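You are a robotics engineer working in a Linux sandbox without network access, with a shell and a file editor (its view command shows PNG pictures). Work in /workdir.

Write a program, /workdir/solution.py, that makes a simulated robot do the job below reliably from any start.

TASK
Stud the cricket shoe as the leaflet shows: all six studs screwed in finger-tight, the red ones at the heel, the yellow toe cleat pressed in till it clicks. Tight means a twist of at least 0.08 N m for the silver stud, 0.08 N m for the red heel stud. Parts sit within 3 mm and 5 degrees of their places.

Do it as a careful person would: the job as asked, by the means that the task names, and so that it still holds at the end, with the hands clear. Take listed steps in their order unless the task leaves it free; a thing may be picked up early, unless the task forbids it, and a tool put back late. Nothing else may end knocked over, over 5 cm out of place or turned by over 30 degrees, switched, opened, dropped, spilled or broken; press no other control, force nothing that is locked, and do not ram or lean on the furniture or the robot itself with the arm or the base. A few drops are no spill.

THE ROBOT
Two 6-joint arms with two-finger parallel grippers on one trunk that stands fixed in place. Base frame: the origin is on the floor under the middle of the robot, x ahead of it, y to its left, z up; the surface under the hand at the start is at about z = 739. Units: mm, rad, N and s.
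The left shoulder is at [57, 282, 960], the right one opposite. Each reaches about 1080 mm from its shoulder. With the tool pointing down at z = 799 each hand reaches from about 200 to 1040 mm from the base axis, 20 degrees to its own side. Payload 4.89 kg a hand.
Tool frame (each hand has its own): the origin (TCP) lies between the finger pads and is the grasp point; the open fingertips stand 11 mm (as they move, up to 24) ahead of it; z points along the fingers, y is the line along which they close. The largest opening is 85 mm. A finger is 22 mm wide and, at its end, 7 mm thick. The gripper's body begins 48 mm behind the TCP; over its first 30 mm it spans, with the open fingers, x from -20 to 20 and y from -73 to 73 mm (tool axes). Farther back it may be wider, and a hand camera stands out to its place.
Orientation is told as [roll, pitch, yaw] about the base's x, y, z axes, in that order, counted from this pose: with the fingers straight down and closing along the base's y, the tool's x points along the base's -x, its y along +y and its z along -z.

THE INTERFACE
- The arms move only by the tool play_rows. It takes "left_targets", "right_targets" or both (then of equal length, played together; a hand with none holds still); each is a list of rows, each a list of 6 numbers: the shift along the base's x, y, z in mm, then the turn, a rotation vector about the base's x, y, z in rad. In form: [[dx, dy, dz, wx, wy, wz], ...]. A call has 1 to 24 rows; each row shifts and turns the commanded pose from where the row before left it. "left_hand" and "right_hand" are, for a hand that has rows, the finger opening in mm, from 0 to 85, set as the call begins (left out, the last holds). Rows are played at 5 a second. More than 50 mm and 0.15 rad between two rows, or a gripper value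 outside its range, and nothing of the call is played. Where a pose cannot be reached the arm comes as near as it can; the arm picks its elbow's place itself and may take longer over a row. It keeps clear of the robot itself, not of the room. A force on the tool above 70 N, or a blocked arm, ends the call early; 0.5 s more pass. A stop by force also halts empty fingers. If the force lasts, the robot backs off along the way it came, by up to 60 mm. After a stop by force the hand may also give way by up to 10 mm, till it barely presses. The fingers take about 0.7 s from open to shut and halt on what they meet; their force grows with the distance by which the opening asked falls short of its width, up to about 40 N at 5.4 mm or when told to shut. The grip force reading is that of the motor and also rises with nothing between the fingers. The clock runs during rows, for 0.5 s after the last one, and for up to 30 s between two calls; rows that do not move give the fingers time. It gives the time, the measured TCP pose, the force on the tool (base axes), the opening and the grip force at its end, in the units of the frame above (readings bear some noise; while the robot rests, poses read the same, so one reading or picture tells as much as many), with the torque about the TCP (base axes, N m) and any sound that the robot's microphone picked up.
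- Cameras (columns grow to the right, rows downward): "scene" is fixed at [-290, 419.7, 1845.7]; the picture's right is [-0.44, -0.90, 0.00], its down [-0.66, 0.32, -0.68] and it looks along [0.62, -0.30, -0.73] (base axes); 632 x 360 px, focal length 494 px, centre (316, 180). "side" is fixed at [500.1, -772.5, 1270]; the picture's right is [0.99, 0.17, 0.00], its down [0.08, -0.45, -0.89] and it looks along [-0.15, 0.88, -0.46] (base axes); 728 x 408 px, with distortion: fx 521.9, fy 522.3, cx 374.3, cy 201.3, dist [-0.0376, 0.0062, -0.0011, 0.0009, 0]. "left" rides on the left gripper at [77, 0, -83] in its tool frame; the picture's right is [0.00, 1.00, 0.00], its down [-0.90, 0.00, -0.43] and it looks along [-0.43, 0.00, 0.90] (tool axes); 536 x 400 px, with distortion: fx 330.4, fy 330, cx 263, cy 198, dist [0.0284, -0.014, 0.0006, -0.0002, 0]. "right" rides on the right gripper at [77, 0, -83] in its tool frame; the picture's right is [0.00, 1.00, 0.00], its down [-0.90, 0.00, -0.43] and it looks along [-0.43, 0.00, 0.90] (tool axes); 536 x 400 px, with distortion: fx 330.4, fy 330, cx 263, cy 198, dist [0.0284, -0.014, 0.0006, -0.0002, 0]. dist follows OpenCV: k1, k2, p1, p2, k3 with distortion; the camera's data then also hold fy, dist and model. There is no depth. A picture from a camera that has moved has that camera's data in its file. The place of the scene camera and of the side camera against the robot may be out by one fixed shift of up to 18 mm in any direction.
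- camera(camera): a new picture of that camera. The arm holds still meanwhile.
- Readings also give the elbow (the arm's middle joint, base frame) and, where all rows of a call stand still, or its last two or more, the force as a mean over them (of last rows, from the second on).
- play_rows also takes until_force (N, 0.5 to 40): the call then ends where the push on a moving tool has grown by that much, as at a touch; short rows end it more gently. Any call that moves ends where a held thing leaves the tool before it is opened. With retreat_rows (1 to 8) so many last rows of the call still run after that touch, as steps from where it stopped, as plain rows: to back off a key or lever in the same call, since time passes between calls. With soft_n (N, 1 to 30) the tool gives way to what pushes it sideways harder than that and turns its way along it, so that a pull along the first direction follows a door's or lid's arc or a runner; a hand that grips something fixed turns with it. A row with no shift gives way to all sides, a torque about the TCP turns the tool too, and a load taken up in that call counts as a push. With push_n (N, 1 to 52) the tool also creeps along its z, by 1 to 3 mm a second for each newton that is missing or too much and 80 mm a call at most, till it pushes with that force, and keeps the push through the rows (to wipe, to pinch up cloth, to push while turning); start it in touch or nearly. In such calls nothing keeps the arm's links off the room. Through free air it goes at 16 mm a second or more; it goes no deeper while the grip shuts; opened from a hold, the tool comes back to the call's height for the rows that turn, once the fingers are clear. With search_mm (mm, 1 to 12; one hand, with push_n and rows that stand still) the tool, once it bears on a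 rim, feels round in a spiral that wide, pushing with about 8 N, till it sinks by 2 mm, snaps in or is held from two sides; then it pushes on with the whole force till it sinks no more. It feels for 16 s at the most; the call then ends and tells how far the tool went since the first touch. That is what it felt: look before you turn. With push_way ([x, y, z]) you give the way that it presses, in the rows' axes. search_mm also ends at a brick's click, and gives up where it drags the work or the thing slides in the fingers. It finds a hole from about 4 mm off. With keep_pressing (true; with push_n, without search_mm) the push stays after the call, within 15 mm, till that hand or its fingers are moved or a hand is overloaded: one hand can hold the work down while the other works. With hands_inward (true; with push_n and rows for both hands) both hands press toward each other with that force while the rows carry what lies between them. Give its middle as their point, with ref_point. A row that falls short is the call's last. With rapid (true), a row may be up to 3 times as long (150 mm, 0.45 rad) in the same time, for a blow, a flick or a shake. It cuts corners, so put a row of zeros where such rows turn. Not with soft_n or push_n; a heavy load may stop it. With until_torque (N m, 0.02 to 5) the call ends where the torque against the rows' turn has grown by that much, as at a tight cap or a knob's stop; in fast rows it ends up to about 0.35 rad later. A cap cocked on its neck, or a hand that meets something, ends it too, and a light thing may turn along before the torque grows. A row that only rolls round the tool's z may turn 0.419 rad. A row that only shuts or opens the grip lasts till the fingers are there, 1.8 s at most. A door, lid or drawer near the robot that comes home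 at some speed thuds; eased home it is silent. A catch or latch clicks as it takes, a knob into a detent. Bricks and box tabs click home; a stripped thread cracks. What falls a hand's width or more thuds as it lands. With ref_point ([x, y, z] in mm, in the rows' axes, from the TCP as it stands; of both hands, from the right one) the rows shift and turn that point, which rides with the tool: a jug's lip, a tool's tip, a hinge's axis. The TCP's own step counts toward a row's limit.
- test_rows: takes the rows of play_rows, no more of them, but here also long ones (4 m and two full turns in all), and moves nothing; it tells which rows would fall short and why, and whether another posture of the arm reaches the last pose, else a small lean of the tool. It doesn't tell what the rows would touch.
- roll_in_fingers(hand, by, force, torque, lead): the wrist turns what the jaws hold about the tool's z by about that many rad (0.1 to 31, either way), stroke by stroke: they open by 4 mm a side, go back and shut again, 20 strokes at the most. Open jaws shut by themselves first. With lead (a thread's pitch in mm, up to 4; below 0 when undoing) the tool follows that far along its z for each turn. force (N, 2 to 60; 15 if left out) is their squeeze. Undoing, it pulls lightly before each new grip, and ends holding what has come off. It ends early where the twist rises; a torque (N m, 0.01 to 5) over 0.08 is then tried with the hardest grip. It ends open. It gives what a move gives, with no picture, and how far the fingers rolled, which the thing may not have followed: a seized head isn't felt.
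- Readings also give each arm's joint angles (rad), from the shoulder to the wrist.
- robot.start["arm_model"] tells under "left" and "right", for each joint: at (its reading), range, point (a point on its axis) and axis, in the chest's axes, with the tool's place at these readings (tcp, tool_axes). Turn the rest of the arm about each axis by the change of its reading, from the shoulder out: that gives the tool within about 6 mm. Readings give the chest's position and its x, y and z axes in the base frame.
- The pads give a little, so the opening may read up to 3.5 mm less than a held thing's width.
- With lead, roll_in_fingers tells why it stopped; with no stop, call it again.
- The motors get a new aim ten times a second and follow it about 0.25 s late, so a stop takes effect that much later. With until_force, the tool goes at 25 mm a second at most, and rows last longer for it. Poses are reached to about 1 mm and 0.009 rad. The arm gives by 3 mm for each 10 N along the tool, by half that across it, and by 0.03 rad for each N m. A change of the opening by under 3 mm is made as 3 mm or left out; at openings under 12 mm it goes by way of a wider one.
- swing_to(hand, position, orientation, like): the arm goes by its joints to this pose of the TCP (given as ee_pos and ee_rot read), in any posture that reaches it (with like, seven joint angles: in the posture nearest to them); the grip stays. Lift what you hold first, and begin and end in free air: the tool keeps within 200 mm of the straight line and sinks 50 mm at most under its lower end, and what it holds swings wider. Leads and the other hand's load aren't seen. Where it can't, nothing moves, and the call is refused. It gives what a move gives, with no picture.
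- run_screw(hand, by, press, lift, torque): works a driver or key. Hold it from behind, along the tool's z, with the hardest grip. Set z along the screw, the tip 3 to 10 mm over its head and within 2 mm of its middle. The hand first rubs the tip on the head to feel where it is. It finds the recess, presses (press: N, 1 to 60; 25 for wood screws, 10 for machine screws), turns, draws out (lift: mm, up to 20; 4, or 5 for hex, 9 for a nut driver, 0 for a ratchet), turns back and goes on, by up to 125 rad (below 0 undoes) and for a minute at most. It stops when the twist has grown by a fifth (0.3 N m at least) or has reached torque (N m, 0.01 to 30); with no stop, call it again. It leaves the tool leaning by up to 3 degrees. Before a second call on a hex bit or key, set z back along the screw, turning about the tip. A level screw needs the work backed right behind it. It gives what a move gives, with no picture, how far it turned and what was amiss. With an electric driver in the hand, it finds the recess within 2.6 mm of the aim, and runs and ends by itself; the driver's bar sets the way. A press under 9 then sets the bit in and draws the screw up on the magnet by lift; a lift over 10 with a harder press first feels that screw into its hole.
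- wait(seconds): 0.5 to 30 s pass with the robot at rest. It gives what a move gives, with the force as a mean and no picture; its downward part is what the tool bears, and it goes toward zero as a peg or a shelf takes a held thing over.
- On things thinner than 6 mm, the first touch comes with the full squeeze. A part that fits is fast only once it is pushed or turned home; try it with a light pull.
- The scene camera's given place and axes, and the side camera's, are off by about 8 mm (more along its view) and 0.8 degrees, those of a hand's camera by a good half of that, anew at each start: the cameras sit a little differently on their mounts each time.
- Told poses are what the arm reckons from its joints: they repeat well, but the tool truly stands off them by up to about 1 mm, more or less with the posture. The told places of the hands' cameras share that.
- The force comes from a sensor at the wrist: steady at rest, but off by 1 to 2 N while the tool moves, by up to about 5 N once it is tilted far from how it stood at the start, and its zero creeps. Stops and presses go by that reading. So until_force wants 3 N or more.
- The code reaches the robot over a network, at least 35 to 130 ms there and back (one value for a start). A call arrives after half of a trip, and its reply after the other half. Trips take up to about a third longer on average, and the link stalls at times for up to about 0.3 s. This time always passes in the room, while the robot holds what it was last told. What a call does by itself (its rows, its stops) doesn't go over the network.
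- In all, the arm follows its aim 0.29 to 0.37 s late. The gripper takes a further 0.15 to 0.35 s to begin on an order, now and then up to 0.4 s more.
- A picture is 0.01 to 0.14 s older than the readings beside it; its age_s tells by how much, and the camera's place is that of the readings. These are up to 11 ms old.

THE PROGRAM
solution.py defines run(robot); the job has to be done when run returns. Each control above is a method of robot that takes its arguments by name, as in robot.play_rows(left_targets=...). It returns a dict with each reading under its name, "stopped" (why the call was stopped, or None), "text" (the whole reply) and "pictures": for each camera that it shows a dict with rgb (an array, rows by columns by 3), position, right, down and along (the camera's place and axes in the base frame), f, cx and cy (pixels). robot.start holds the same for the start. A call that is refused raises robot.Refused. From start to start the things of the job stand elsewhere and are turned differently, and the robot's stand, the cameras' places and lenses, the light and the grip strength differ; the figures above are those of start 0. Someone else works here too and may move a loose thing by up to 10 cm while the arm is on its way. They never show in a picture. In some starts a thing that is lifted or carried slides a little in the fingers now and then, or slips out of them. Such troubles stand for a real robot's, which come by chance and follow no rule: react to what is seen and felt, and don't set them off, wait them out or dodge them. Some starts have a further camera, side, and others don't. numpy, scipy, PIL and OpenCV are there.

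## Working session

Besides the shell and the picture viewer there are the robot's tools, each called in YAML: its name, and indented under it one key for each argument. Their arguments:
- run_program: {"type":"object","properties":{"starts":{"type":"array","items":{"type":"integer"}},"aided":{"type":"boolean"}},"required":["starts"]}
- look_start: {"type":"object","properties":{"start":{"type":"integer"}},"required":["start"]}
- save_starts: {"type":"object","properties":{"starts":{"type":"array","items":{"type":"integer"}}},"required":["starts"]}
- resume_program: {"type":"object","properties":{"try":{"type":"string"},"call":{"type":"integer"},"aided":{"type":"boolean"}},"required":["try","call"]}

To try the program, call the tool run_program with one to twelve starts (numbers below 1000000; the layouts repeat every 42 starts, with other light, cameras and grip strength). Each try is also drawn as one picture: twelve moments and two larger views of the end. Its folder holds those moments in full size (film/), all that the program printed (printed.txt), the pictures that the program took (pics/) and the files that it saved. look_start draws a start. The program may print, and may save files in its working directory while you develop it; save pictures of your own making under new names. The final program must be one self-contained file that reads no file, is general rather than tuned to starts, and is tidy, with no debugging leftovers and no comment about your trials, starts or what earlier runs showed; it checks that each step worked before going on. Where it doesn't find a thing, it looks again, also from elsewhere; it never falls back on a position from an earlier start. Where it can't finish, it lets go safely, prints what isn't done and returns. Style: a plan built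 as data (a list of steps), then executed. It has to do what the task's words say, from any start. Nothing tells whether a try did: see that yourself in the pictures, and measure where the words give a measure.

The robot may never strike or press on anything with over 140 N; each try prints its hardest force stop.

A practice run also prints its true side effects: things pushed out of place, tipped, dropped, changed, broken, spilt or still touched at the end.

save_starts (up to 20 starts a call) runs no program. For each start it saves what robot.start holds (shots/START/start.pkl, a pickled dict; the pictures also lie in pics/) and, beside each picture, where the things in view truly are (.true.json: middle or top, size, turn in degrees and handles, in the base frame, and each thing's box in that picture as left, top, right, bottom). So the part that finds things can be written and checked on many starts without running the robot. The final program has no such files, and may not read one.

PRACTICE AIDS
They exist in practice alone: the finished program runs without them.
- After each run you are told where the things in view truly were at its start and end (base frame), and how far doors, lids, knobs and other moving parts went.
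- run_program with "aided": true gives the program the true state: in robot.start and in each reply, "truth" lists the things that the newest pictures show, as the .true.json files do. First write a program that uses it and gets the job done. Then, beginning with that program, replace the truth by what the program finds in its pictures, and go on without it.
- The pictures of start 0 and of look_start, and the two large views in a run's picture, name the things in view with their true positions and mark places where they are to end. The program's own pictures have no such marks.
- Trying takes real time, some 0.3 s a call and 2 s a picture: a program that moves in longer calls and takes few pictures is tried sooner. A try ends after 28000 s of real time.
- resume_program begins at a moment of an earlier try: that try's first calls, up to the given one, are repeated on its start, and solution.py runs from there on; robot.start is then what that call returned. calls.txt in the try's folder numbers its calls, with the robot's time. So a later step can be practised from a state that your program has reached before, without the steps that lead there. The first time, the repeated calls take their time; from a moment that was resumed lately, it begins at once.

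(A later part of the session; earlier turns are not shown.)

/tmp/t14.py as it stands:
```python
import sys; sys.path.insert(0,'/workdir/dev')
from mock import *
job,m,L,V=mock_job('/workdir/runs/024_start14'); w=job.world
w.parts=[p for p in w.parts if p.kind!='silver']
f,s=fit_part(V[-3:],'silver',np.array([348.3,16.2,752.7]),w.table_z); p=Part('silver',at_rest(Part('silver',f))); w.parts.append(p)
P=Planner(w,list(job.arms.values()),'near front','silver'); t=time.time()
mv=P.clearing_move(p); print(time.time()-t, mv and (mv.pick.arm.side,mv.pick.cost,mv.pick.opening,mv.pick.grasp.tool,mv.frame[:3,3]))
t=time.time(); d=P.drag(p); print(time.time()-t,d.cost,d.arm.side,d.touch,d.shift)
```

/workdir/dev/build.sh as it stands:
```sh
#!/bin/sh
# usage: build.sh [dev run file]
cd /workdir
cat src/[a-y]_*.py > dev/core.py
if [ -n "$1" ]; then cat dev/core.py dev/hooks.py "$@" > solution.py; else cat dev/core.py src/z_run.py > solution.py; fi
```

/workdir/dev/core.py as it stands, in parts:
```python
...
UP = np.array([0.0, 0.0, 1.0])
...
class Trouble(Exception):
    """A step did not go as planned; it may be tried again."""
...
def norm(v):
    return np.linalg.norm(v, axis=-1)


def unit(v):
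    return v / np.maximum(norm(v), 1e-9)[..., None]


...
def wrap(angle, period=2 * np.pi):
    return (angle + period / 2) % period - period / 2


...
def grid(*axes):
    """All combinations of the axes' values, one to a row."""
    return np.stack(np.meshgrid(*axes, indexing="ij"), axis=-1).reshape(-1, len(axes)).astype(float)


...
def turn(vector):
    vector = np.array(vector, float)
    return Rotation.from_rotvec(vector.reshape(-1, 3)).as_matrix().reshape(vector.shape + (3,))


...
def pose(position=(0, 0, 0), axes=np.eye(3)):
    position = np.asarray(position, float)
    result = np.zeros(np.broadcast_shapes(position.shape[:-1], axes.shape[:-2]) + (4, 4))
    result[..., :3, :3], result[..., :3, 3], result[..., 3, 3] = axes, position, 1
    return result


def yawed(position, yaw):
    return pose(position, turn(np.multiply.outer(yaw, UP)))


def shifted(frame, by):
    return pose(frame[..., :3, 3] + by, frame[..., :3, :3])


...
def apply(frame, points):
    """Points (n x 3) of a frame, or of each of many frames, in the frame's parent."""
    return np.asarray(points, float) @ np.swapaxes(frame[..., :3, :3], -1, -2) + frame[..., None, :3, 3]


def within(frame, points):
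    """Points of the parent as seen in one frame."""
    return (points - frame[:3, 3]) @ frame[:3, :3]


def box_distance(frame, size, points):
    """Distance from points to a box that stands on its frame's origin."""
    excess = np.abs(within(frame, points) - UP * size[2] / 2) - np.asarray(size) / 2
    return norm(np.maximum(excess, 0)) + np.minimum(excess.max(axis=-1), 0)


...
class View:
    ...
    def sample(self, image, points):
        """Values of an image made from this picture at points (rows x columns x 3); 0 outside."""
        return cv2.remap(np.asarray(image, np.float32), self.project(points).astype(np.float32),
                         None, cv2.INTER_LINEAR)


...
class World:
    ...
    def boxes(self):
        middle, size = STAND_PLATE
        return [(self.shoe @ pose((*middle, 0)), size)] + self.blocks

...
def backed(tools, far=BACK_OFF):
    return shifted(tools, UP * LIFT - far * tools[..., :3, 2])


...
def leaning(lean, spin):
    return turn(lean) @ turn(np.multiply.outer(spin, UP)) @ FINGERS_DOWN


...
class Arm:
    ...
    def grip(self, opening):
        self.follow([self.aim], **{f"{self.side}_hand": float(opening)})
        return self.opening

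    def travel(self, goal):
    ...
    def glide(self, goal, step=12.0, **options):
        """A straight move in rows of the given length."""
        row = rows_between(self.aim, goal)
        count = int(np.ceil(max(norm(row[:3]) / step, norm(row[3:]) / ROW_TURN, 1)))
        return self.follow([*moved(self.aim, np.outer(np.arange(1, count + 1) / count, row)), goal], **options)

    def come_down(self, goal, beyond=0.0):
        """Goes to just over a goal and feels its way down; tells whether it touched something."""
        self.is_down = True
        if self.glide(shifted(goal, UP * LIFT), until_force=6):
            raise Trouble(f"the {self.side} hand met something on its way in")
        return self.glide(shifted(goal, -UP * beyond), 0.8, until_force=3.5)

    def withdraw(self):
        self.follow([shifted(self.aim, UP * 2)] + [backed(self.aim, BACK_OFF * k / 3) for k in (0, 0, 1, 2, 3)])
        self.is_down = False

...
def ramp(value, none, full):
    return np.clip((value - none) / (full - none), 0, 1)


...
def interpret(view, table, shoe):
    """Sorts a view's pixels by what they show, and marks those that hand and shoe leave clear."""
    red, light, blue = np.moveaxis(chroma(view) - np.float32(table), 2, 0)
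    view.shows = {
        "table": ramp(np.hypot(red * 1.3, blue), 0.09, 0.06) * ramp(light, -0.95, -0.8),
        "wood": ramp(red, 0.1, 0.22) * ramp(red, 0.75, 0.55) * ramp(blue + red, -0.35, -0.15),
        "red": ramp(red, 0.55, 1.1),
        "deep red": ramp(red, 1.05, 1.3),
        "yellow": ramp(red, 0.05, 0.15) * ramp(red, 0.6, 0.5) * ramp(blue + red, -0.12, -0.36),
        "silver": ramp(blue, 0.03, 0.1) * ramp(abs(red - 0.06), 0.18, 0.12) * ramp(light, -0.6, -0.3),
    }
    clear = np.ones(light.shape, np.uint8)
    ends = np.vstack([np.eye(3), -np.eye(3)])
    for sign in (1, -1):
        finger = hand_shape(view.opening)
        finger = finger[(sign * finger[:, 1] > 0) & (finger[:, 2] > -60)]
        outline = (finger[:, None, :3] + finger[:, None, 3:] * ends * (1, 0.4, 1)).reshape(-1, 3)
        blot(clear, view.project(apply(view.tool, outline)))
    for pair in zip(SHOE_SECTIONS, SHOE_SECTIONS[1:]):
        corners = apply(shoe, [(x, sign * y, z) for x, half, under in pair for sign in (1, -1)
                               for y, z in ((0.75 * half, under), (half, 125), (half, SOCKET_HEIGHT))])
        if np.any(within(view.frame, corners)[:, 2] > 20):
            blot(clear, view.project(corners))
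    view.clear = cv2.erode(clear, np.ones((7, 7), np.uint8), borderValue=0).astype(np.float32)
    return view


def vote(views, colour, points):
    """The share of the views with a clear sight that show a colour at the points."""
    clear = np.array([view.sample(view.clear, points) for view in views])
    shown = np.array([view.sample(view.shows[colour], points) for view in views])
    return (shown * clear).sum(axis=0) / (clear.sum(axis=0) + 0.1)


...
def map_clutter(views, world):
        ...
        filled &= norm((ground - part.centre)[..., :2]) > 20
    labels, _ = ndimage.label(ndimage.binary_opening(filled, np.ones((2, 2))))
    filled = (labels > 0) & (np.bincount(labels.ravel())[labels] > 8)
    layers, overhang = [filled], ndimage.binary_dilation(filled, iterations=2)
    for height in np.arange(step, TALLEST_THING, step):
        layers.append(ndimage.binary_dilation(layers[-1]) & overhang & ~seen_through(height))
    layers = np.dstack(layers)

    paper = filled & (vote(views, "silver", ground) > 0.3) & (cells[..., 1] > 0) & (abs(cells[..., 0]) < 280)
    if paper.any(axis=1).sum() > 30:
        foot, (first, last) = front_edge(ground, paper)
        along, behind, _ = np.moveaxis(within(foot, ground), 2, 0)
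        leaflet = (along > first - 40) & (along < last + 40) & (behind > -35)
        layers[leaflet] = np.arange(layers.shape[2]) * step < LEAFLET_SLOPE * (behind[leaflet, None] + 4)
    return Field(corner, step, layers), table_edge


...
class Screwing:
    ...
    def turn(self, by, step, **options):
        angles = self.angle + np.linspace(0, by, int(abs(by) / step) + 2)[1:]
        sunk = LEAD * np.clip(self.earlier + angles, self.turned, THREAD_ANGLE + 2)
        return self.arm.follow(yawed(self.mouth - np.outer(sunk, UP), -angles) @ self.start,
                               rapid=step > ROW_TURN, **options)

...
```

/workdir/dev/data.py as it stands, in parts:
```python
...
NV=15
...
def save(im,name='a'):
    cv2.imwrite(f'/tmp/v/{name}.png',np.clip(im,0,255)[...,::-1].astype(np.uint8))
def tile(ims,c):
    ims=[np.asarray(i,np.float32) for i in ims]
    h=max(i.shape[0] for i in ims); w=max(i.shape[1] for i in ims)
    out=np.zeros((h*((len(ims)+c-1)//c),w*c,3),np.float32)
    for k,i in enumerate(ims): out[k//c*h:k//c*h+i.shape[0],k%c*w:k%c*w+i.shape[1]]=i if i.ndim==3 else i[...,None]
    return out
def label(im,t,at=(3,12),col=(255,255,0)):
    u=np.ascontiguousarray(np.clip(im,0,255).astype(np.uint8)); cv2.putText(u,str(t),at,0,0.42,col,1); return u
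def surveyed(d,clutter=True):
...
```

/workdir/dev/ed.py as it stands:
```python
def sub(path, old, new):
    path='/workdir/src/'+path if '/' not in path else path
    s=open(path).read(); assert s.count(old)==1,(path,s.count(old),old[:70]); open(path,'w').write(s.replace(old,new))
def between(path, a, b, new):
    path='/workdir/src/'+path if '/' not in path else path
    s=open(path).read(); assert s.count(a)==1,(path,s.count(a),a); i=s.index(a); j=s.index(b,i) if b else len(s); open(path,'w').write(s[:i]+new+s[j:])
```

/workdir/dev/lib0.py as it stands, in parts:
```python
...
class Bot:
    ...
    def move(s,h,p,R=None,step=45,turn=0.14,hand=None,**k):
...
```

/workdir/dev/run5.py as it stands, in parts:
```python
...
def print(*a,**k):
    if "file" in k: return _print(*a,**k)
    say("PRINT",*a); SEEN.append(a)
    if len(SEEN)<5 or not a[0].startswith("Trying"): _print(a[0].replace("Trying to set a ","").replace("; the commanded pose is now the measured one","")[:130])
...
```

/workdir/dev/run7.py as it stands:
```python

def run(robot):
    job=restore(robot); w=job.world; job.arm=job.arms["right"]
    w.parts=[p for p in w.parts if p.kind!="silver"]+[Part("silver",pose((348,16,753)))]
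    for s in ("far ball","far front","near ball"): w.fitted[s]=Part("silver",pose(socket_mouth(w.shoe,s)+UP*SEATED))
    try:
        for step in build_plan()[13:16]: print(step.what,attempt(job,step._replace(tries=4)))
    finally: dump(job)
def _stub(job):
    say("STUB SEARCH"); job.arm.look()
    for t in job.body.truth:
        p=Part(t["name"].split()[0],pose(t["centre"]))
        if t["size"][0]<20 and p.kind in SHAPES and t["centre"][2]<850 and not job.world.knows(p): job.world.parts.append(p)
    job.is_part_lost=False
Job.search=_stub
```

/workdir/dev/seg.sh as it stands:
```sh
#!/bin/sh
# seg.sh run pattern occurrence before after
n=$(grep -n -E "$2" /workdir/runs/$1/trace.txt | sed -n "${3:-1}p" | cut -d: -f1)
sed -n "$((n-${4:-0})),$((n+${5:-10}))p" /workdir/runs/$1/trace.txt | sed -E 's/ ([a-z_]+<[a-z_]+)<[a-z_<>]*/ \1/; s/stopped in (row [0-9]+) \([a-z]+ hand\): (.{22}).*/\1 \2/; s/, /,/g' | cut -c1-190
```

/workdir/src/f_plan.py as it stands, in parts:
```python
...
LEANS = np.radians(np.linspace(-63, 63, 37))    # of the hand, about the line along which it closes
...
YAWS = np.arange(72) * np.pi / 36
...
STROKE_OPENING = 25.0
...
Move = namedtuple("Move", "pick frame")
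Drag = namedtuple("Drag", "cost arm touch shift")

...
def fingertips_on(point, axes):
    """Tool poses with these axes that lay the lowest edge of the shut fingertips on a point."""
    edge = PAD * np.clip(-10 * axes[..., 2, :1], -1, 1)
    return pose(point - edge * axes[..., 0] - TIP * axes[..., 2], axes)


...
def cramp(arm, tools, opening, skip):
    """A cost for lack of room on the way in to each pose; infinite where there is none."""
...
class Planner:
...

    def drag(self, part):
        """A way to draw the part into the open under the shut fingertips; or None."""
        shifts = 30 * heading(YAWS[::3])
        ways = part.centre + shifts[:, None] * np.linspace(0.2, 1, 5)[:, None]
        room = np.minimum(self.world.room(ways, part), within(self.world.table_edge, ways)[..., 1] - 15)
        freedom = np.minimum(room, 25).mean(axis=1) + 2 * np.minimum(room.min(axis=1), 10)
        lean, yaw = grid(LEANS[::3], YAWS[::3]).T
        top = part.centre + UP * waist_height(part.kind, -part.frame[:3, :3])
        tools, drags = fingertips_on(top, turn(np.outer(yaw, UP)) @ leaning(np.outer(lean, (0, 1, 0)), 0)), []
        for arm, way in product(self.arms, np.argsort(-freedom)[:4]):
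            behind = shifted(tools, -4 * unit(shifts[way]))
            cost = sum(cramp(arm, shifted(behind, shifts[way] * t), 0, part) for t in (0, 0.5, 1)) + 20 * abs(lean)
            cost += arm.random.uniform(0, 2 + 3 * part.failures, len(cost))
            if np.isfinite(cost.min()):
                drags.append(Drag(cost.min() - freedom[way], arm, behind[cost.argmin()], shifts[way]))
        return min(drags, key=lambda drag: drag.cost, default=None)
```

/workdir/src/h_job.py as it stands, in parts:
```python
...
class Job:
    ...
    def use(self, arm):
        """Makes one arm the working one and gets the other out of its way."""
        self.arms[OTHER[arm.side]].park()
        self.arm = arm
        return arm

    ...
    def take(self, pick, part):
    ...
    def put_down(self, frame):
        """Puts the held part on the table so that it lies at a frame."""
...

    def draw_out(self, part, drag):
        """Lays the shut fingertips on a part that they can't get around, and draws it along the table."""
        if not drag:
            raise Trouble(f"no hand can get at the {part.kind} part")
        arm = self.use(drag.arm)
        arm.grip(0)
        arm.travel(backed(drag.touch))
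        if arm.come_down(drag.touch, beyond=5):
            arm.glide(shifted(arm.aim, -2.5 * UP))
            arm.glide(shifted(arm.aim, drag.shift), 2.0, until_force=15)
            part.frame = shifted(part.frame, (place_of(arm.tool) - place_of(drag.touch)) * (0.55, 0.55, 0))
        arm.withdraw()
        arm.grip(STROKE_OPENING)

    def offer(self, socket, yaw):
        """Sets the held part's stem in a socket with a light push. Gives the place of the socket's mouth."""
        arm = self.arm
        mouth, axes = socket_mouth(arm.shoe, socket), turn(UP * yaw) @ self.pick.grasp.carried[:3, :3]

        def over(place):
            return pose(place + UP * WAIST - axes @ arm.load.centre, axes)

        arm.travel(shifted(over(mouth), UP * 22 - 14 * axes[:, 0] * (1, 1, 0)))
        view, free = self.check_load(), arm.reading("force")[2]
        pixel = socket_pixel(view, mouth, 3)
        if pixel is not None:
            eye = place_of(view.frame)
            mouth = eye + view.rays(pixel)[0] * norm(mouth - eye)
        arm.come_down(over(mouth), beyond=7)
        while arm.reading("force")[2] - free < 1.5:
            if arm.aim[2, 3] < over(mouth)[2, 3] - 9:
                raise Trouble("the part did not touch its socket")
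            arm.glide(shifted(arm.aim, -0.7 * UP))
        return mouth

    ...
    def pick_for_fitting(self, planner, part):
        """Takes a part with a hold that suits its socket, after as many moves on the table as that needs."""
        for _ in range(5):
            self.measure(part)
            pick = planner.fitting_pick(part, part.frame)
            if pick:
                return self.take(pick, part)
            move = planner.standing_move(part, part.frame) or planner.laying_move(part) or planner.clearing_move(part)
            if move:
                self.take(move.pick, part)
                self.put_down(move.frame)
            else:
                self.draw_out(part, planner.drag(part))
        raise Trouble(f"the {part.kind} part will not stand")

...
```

```bash
cd /workdir && sh dev/seg.sh 026_start14 "=====" 1 0 150 | grep -v "camera\|look_from" | tail -n +36 | grep -v "travel\|withdraw\|grip<draw" | head -40
```

```text
60 817.6 l glide<come_down 4 [350.1,14.3,796.5] [0.0,0.181,1.571] F [-0.9,0.1,-0.6] Tz 0.01 w 0.0 33.2
61 821.2 l glide<come_down 18 [350.9,13.9,787.4] [0.0,0.181,1.571] F [-0.4,-0.5,0.9] Tz 0.01 w 0.0 32.7 row 15 the force on the tool 
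62 822.3 l glide<draw_out 2 [351.1,14.0,787.1] [-0.002,0.181,1.571] F [-0.6,0.0,5.3] Tz 0.01 w 0.0 31.3
63 826.2 l glide<draw_out 16 [335.8,-12.8,784.6] [0.0,0.181,1.571] F [-0.5,0.9,-0.3] Tz 0.0 w 0.0 33.0
   > fit_part silver [345.44   6.66 755.51] tilt 79 match 0.12 off guess [5.05 4.55 2.67]
PRINT Trying to set a silver stud in the near front socket: no silver part is where one was seen.
===== near front 835.0
STUB SEARCH
   > fit_part silver [347.68  12.57 753.32] tilt 128 match 0.44 off guess [-0.32 -1.43 -0.68]
   TRUE silver [348.0,14.0,754.0] yaw 146.0 tilt 128 [739.0,770.0]
PICK left lean 0 put lean 0 to tilt 127 cost 5.5 open 29 [ -82.58 -184.      8.26]
79 848.7 l grip<take 1 [340.4,76.8,855.6] [0.255,0.464,2.194] F [-0.7,-0.6,-0.5] Tz 0.03 w 28.8 0.0
   > track silver shift(tool) [-0.07 -0.64 -0.04] match 0.53 at [ 6.14  1.09 63.71]
83 859.3 l glide<come_down 4 [342.2,8.8,782.4] [0.002,0.004,-2.353] F [-0.7,0.9,0.3] Tz 0.0 w 28.8 0.1
84 862.4 l glide<come_down 12 [342.0,9.0,774.1] [0.002,0.004,-2.353] F [-1.0,-0.3,0.5] Tz 0.0 w 28.8 0.0
85 863.7 l grip<take 1 [342.1,8.7,774.6] [0.007,-0.003,-2.353] F [-1.4,0.1,2.6] Tz -0.01 w 17.2 41.3
   > track silver shift(tool) [-0.57  1.65 -0.48] match 0.29 at [ 6.38  0.69 20.77]
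   TRUE silver [449.0,166.0,798.0] yaw 149.0 tilt 136 [783.0,812.0]
89 870.2 l glide<come_down 4 [443.6,161.6,781.7] [0.003,0.0,-2.089] F [-0.2,-0.4,0.0] Tz -0.01 w 17.2 40.7
90 873.2 l glide<come_down 18 [443.7,161.6,774.5] [0.003,0.0,-2.089] F [-1.1,0.2,0.8] Tz -0.01 w 17.2 40.8 row 12 the force on the tool 
91 874.5 l grip<release 1 [443.8,161.6,774.5] [0.003,0.0,-2.089] F [-0.8,-0.1,0.7] Tz -0.01 w 28.8 0.0
   > fit_part silver [446.32 172.75 752.91] tilt 99 match 0.37 off guess [-2.64  6.97 -1.87]
   TRUE silver [447.0,174.0,753.0] yaw 165.0 tilt 99 [740.0,767.0]
PICK left lean 43 put lean 56 to tilt 0 cost 4.6 open 28 [-247.04  -92.69    7.85]
99 886.2 l grip<take 1 [388.7,105.5,839.0] [0.288,0.712,-1.944] F [1.1,-0.1,-0.3] Tz 0.09 w 28.8 0.1
   > track silver shift(tool) [ 0.21 -0.08  0.11] match 0.35 at [ 7.26  0.37 62.34]
103 896.6 l glide<come_down 4 [444.4,158.9,777.5] [0.0,-0.752,1.407] F [0.3,0.1,0.7] Tz 0.04 w 28.8 0.0
104 899.7 l glide<come_down 12 [444.2,158.9,769.5] [0.0,-0.752,1.407] F [0.0,0.4,1.6] Tz 0.02 w 28.8 0.0
105 901.6 l grip<take 1 [444.3,158.9,769.9] [0.0,-0.754,1.407] F [0.0,1.0,4.0] Tz 0.05 w 16.8 41.3
PRINT Trying to set a silver stud in the near front socket: the left hand was stopped: row 18 the held thing left th
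===== near front 913.0
109 914.5 l grip<free_hand 1 [404.5,138.8,798.7] [0.852,0.215,-0.583] F [1.1,-0.6,0.7] Tz 0.15 w 24.8 0.1
STUB SEARCH
   > fit_part silver [391.36 203.42 752.85] tilt 101 match 0.35 off guess [ 2.99 -0.93 -2.21]
   TRUE silver [392.0,205.0,753.0] yaw -112.0 tilt 99 [743.0,763.0]
PICK left lean 54 put lean -46 to tilt 0 cost -2.7 open 28 [-275.21 -148.98    7.79]
117 927.9 l grip<take 1 [347.6,179.2,808.5] [-0.464,0.307,2.995] F [0.4,-0.3,0.2] Tz 0.04 w 27.9 0.0
   > track silver shift(tool) [-0.06 -0.16 -0.05] match 0.31 at [-9.01  0.07 60.92]
120 933.2 l glide<come_down 4 [385.0,189.2,775.6] [-0.003,0.932,-1.951] F [0.6,-0.8,0.3] Tz 0.11 w 27.9 0.1
121 936.1 l glide<come_down 11 [385.2,189.0,767.8] [-0.001,0.932,-1.951] F [0.3,-0.6,1.3] Tz 0.08 w 27.9 0.2
```

```bash
cd /workdir && python - <<'EOF'
import sys; sys.path.insert(0,'dev')
from ed import *
between('f_plan.py','''    def drag(self, part):''',None,'''    def sweep(self, part):
        """A way to push the part into the open with the shut fingers, along with its neighbours; or None."""
        world = self.world
        wall, _ = min(world.boxes(), key=lambda box: box_distance(*box, part.centre))
        bearing, behind, aside, lean, spin = grid(YAWS[::9], (22, 32, 44), (-6, 0, 6), LEANS[::6], YAWS[::18]).T
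        lanes = pose(part.centre, wall[:3, :3]) @ yawed((0, 0, 0), bearing)
        starts = lanes @ fingertips_on(np.c_[-behind, aside, np.full(len(lanes), -3)],
                                       turn(np.outer(spin, UP)) @ leaning(np.outer(lean, (0, 1, 0)), 0))
        shifts = lanes[:, :3, 0] * (behind[:, None] + 8)
        ahead = apply(lanes, [(far, 0, 0) for far in (6, 15, 25, 40, 55)])
        room = [cramp(arm, starts, 0, None) for arm in self.arms]
        loose, world.parts = world.parts, []
        freedom = np.minimum(world.room(ahead), within(world.table_edge, ahead)[..., 1] - 15)
        sweeps = []
        for arm, cost in zip(self.arms, room):
            cost += 20 * abs(lean) + 0.1 * behind - np.interp(freedom, (-10, 6, 30), (-100, 0, 20)).mean(axis=1)
            cost += arm.random.uniform(0, 2 + 3 * part.failures, len(cost))
            for share in (0.25, 0.5, 0.75, 1):
                good = np.isfinite(cost)
                cost[good] += cramp(arm, shifted(starts, share * shifts)[good], 0, None) / 4
            sweeps.append(Sweep(cost.min(), arm, starts[cost.argmin()], shifts[cost.argmin()]))
        world.parts = loose
        return min((sweep for sweep in sweeps if sweep.cost < 70), key=lambda sweep: sweep.cost, default=None)
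''')
sub('f_plan.py','Drag = namedtuple("Drag", "cost arm touch shift")','Sweep = namedtuple("Sweep", "cost arm start shift")')
between('h_job.py','''    def draw_out(self''','''    def offer(self''','''    def push_out(self, part, sweep):
        """Pushes a part that the fingers can't get around along the table."""
        if not sweep:
            raise Trouble(f"no hand can get at the {part.kind} part")
        arm = self.use(sweep.arm)
        arm.grip(0)
        arm.travel(backed(sweep.start))
        if arm.come_down(sweep.start):
            raise Trouble("the fingers met something beside the part")
        arm.glide(shifted(arm.aim, sweep.shift), 2.0, until_force=6)
        arm.glide(shifted(arm.aim, -2 * unit(sweep.shift)))
        arm.withdraw()
        arm.grip(STROKE_OPENING)
        self.world.parts = [other for other in self.world.parts if norm(other.centre - part.centre) > 50]
        self.is_part_lost = True
        raise Trouble(f"the {part.kind} part had to be pushed out of a corner first")

''')
sub('h_job.py','''            if move:
                self.take(move.pick, part)
                self.put_down(move.frame)
            else:
                self.draw_out(part, planner.drag(part))
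''','''            if not move:
                self.push_out(part, planner.sweep(part))
                raise Trouble(f"the {part.kind} part had to be pushed out of a corner first")
            self.take(move.pick, part)
            self.put_down(move.frame)
''')
sub('h_job.py','''        self.is_part_lost = True
        raise Trouble(f"the {part.kind} part had to be pushed out of a corner first")
''','''        self.is_part_lost = True
''')
EOF
sh dev/build.sh src/z_run.py dev/run5.py dev/state.py dev/run7.py; sed -i 's/d=P.drag(p)/d=P.sweep(p)/; s/d.touch/d.start/' /tmp/t14.py; python /tmp/t14.py
```

```text
0.8691360950469971 None
0.7963497638702393 0.640814504191819 left [[ -1.     0.04   0.   340.49]
 [  0.04   1.     0.   -27.34]
 [  0.     0.    -1.   774.7 ]
 [  0.     0.     0.     1.  ]] [ 1.95 51.96  0.  ]
```

resume_program:
  try: "024_start14"
  call: 334
  aided: true

```text
start 14: the program ran to its end; ended at 1009 s after 153 calls; force stops 0; side effects: none; picture: runs/027_start14/film.png
truly, at the start (base frame, mm): silver stud middle [420.0, 139.0, 755.0], turned 71.0 degrees; silver stud middle [372.0, -44.0, 755.0], turned 60.0 degrees; silver stud middle [297.0, -155.0, 755.0], turned 40.0 degrees; silver stud middle [405.0, -295.0, 755.0], turned 155.0 degrees; red heel stud middle [433.0, 55.0, 753.0], turned 162.0 degrees; red heel stud middle [310.0, -199.0, 753.0], turned 29.0 degrees; yellow toe cleat middle [345.0, 37.0, 752.0], turned -163.0 degrees; black riser middle [443.0, -375.0, 766.0], turned -88.0 degrees; dark side brush middle [562.0, -415.0, 761.0], turned -92.0 degrees; long stud block middle [381.0, -163.0, 754.0], turned -92.0 degrees; orange clamp knob middle [353.0, -382.0, 753.0], turned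 -92.0 degrees; stud leaflet middle [758.0, -26.0, 877.0], turned -110.0 degrees; orange nozzle middle [438.0, 256.0, 789.0], turned -94.0 degrees; long air duct middle [612.0, 319.0, 805.0], turned -89.0 degrees; short air duct middle [610.0, 249.0, 778.0], turned -89.0 degrees; orange nozzle middle [486.0, 329.0, 789.0], turned -94.0 degrees
truly, at the end (base frame, mm): silver stud middle [498.0, -84.0, 921.0], turned 143.0 degrees; silver stud middle [499.0, -132.0, 921.0], turned 80.0 degrees; silver stud middle [553.0, -134.0, 921.0], turned -158.0 degrees; silver stud middle [559.0, -86.0, 921.0], turned -35.0 degrees; red heel stud middle [433.0, 55.0, 753.0], turned 162.0 degrees; red heel stud middle [310.0, -199.0, 753.0], turned 29.0 degrees; yellow toe cleat middle [338.0, 55.0, 752.0], turned 111.0 degrees; long stud block middle [381.0, -163.0, 754.0], turned -92.0 degrees; stud leaflet middle [758.0, -26.0, 877.0], turned -110.0 degrees; short stud block middle [388.0, 67.0, 754.0], turned -92.0 degrees; black riser middle [443.0, -375.0, 766.0], turned -88.0 degrees; dark side brush middle [562.0, -415.0, 761.0], turned -92.0 degrees; orange clamp knob middle [353.0, -382.0, 753.0], turned -92.0 degrees; flat tread brush middle [358.0, -513.0, 765.0], turned -94.0 degrees; orange nozzle middle [438.0, 256.0, 789.0], turned -94.0 degrees
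silver stud in the near front socket: the silver part had to be pushed out of a corner first.
silver stud in the near front socket: the silver part had to be pushed out of a corner first.
set a silver stud in the near front socket
tighten the near front stud
inspect the near front stud
```

```bash
cd /workdir && sh dev/seg.sh 027_start14 "=====" 1 0 90 | grep -v "camera\|look_from\|travel\|withdraw" | head -32
```

```text
===== near front 689.1
   > fit_part silver [348.37  16.13 752.28] tilt 99 match 0.41 off guess [ 0.37  0.13 -0.72]
8 708.0 l grip<push_out 1 [390.3,499.7,1199.9] [0.002,0.002,0.002] F [-0.3,0.2,-0.6] Tz 0.0 w 0.0 29.8
10 714.3 l glide<come_down 4 [340.7,-27.1,781.2] [-0.002,0.002,-0.039] F [-0.5,0.3,0.7] Tz 0.0 w 0.0 29.8
11 717.4 l glide<come_down 12 [340.7,-27.3,773.8] [-0.002,0.002,-0.039] F [-0.5,0.1,0.6] Tz 0.0 w 0.0 29.5
12 723.2 l glide<push_out 24 [342.5,18.2,775.1] [-0.002,0.002,-0.039] F [-1.1,-1.2,2.6] Tz 0.0 w 0.0 29.8 row 24 the force on the tool 
13 724.3 l glide<push_out 2 [342.9,15.8,773.8] [-0.002,0.002,-0.039] F [-0.4,-0.1,-0.1] Tz 0.0 w 0.0 29.5
15 727.4 l grip<push_out 1 [342.3,16.3,816.7] [-0.002,0.002,-0.039] F [-0.6,-0.4,-0.3] Tz -0.01 w 24.8 0.0
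PRINT Trying to set a silver stud in the near front socket: the silver part had to be pushed out of a corner first.
===== near front 727.4
STUB SEARCH
   > fit_part silver [349.78  35.69 752.86] tilt 98 match 0.41 off guess [ 1.04 -0.28 -2.2 ]
23 740.3 l grip<push_out 1 [378.9,82.1,860.9] [0.272,0.33,1.66] F [-1.0,-0.2,-1.1] Tz 0.02 w 0.0 33.2
25 746.0 l glide<come_down 4 [342.0,4.0,782.1] [0.0,0.003,-0.035] F [-0.3,0.1,0.2] Tz 0.0 w 0.0 32.7
26 749.1 l glide<come_down 12 [342.8,3.4,774.7] [0.0,0.003,-0.035] F [-1.0,-0.1,0.1] Tz 0.01 w 0.0 32.7
27 752.7 l glide<push_out 22 [343.6,27.4,774.8] [0.0,0.003,-0.035] F [-0.2,0.6,-0.2] Tz 0.0 w 0.0 32.6 row 15 the force on the tool 
28 753.8 l glide<push_out 2 [343.0,25.4,774.1] [0.0,0.003,-0.035] F [-0.2,0.4,0.2] Tz 0.0 w 0.0 32.8
30 757.0 l grip<push_out 1 [343.1,25.3,817.5] [0.0,0.001,-0.035] F [-0.2,0.4,-0.2] Tz -0.02 w 24.8 0.0
PRINT Trying to set a silver stud in the near front socket: the silver part had to be pushed out of a corner first.
===== near front 757.0
STUB SEARCH
   > fit_part silver [351.41  47.11 752.97] tilt 100 match 0.38 off guess [ 0.22  1.25 -2.09]
   TRUE silver [352.0,49.0,753.0] yaw 154.0 tilt 99 [740.0,766.0]
PICK left lean 0 put lean 0 to tilt 99 cost 13.4 open 30 [-117.25 -181.83    7.91]
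38 769.4 l grip<take 1 [327.6,18.1,818.0] [-0.229,0.204,-2.683] F [-0.2,-0.5,-0.1] Tz 0.0 w 30.0 0.0
   > track silver shift(tool) [ 0.2  -0.    0.13] match 0.37 at [-6.39 -1.75 63.72]
41 776.1 l glide<come_down 4 [345.6,51.0,781.7] [0.0,0.002,-0.37] F [-0.3,-0.1,0.9] Tz 0.01 w 30.0 0.1
42 779.0 l glide<come_down 11 [345.6,51.2,773.2] [0.0,0.002,-0.37] F [-0.9,0.4,0.0] Tz 0.0 w 30.0 0.1
43 780.5 l grip<take 1 [345.6,51.2,773.3] [0.0,0.002,-0.37] F [-1.0,0.7,0.5] Tz -0.01 w 19.9 40.6
   > track silver shift(tool) [ 0.33 -0.48  0.3 ] match 0.37 at [-6.74 -1.6  20.35]
   TRUE silver [448.0,167.0,796.0] yaw -125.0 tilt 99 [783.0,810.0]
47 788.2 l glide<come_down 4 [443.0,160.5,782.4] [0.0,-0.002,1.047] F [-0.8,-0.1,0.4] Tz 0.01 w 19.9 40.8
```

```bash
cd /workdir && sh dev/build.sh src/z_run.py dev/run5.py; cd dev; cat > /tmp/t27.py <<'EOF'
import sys; sys.path.insert(0,'/workdir/dev')
from data import *
ims=[]
for d in sys.argv[1:]:
    L,V,w=surveyed('/workdir/runs/'+d); views=V[:NV]
    step, corner = 8.0, np.array([-600.0, -440.0, 4.0])
    cells = corner + step * grid(range(151), range(110), [0]).reshape(151, 110, 3); ground = apply(w.shoe, cells)
    F=w.clutter.table==0; H=(F*(np.arange(F.shape[2])+1)*8).max(2)
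    im=cv2.applyColorMap((H*255/280).astype(np.uint8),cv2.COLORMAP_TURBO)[...,::-1].copy(); im[H==0]=0
    bare = [cv2.erode(view.shows["table"], np.ones((2, 2))) * view.clear for view in views]
    filled=~np.any([view.sample(mask, ground) > 0.8 for view, mask in zip(views, bare)], axis=0)
    b=np.dstack([filled*120,vote(views,'silver',ground)*255,np.any([view.sample(view.clear, ground) > 0.8 for view in views], axis=0)*100])
    c=np.array([view.sample(view.clear, ground) for view in views])[...,None]; rgb=(np.array([v.sample(v.rgb,ground) for v in views])*c).sum(0)/(c.sum(0)+.01)
    ims+=[label(cv2.resize(np.float32(i).transpose(1,0,2)[::-1],None,fx=2.5,fy=2.5,interpolation=0),d) for i in (im,b,rgb)]
save(tile(ims,3))
EOF
python /tmp/t27.py 010_start27 024_start20
```

```text
(no output)
```

View /tmp/v/a.png

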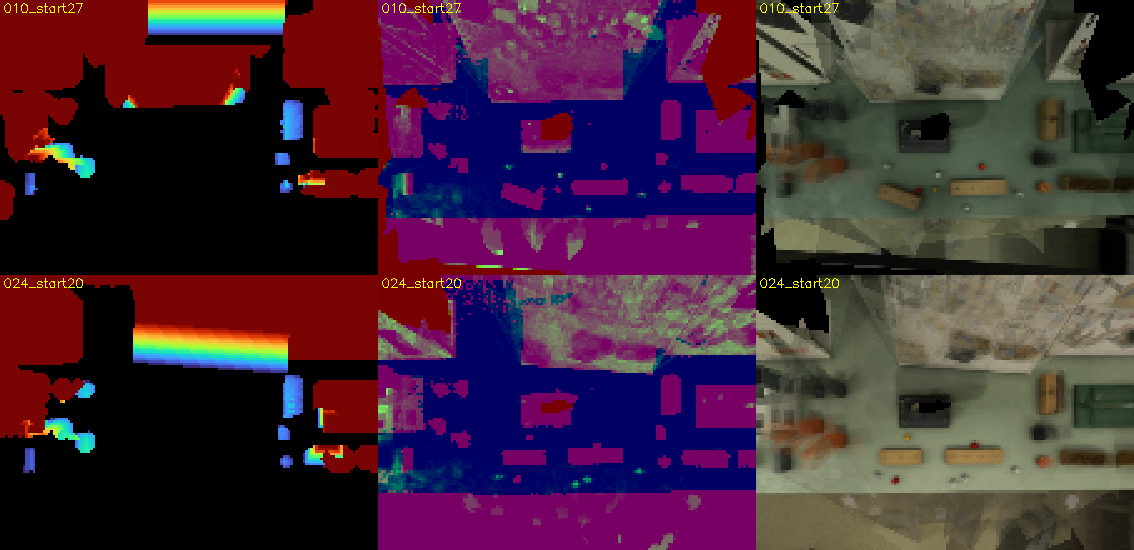

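```bash
cd /workdir && python - <<'EOF'
import sys; sys.path.insert(0,'dev')
from ed import *
sub('d_survey.py','''        "red": ramp(red, 0.55, 1.1),
''','''        "paper": ramp(light, -0.35, -0.1) * ramp(abs(red), 0.4, 0.3) * ramp(blue, -0.25, -0.15),
        "red": ramp(red, 0.55, 1.1),
''')
sub('d_survey.py','''vote(views, "silver", ground) > 0.3''','''vote(views, "paper", ground) > 0.4''')
EOF
sh dev/build.sh src/z_run.py dev/run5.py; cat > dev/t_leaf.py <<'EOF'
from data import *
import core
from multiprocessing import Pool
cv2.setNumThreads(1)
def one(d):
    R=[]; fe=core.front_edge
    def g(*a): r=fe(*a); R.append(r); return r
    core.front_edge=g
    try: L,V,w=surveyed(d)
    except Exception as e: return d[-11:]+' ERR '+str(e)[:30]
    finally: core.front_edge=fe
    t=[x for v in V for x in (v.truth or []) if x['name']=='stud leaflet'][0]
    if len(R)<2: return d[-11:]+' none'
    foot,(a,b)=R[1]; c=within(foot,np.array(t['centre']))
    return '%s y%.0f a%.0f b%.0f r%.0f'%(d.split('start')[1],c[1],a-c[0],b-c[0],np.degrees(wrap(np.arctan2(foot[1,0],foot[0,0])-np.radians(t['yaw']),np.pi)))
D=sum([sorted(glob.glob('/workdir/runs/%s_*'%r)) for r in sys.argv[1:]],[])
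with Pool(2) as p: print(' | '.join(p.map(one,D)))
EOF
cd dev; ls -d ../runs/00[7-9]* ../runs/01[01]* | sed 's/.*runs.//' | tr '\n' ' '; python t_leaf.py 009 010 021 022 024
```

```text
007_start0 008_start0 008_start13 008_start17 008_start25 009_start0 009_start11 009_start13 009_start15 009_start17 009_start20 009_start25 009_start3 009_start31 009_start35 009_start5 009_start7 010_start0 010_start10 010_start13 010_start25 010_start27 010_start3 010_start31 010_start7 010_start8 010_start9 011_start0 011_start31 011_start8 011_start9 0 y94 a-184 b214 r0 | 11 y90 a-210 b214 r-0 | 13 y92 a-209 b208 r-0 | 15 y93 a-208 b210 r-1 | 17 y90 a-213 b217 r-1 | 20 y89 a-207 b210 r-1 | 25 y90 a-208 b202 r-0 | 3 y91 a-174 b212 r0 | 31 y91 a-160 b208 r0 | 35 y92 a-176 b212 r-0 | 5 y90 a-201 b209 r1 | 7 y92 a-208 b216 r0 | 0 y94 a-183 b214 r0 | 10 y92 a-207 b209 r0 | 13 y92 a-209 b207 r-1 | 25 y91 a-109 b202 r-0 | 27 y92 a-210 b206 r1 | 3 y91 a-173 b213 r-0 | 31 y91 a-159 b209 r0 | 7 y92 a-206 b210 r-2 | 8 y92 a-214 b211 r0 | 9 y95 a-180 b181 r-0 | 0 y93 a-213 b206 r-0 | 25 y91 a-109 b202 r-0 | 8 y91 a-205 b211 r0 | 9 y94 a-212 b181 r-0 | 1 y95 a-208 b210 r0 | 10 y91 a-207 b209 r0 | 11 y90 a-211 b213 r0 | 12 y94 a-144 b211 r1 | 2 y94 a-210 b210 r-0 | 3 y92 a-175 b203 r1 | 4 y92 a-210 b211 r1 | 5 y90 a-177 b209 r1 | 6 y94 a-210 b211 r-0 | 7 y93 a-206 b210 r-2 | 12 y94 a-144 b212 r1 | 13 y92 a-209 b207 r-1 | 14 y92 a-190 b208 r0 | 15 y93 a-209 b208 r-0 | 16 y92 a-175 b210 r-0 | 17 y86 a-205 b212 r-3 | 18 y93 a-208 b211 r-1 | 19 y92 a-201 b207 r-0 | 20 y91 a-207 b210 r-1 | 6 y94 a-210 b210 r0
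```

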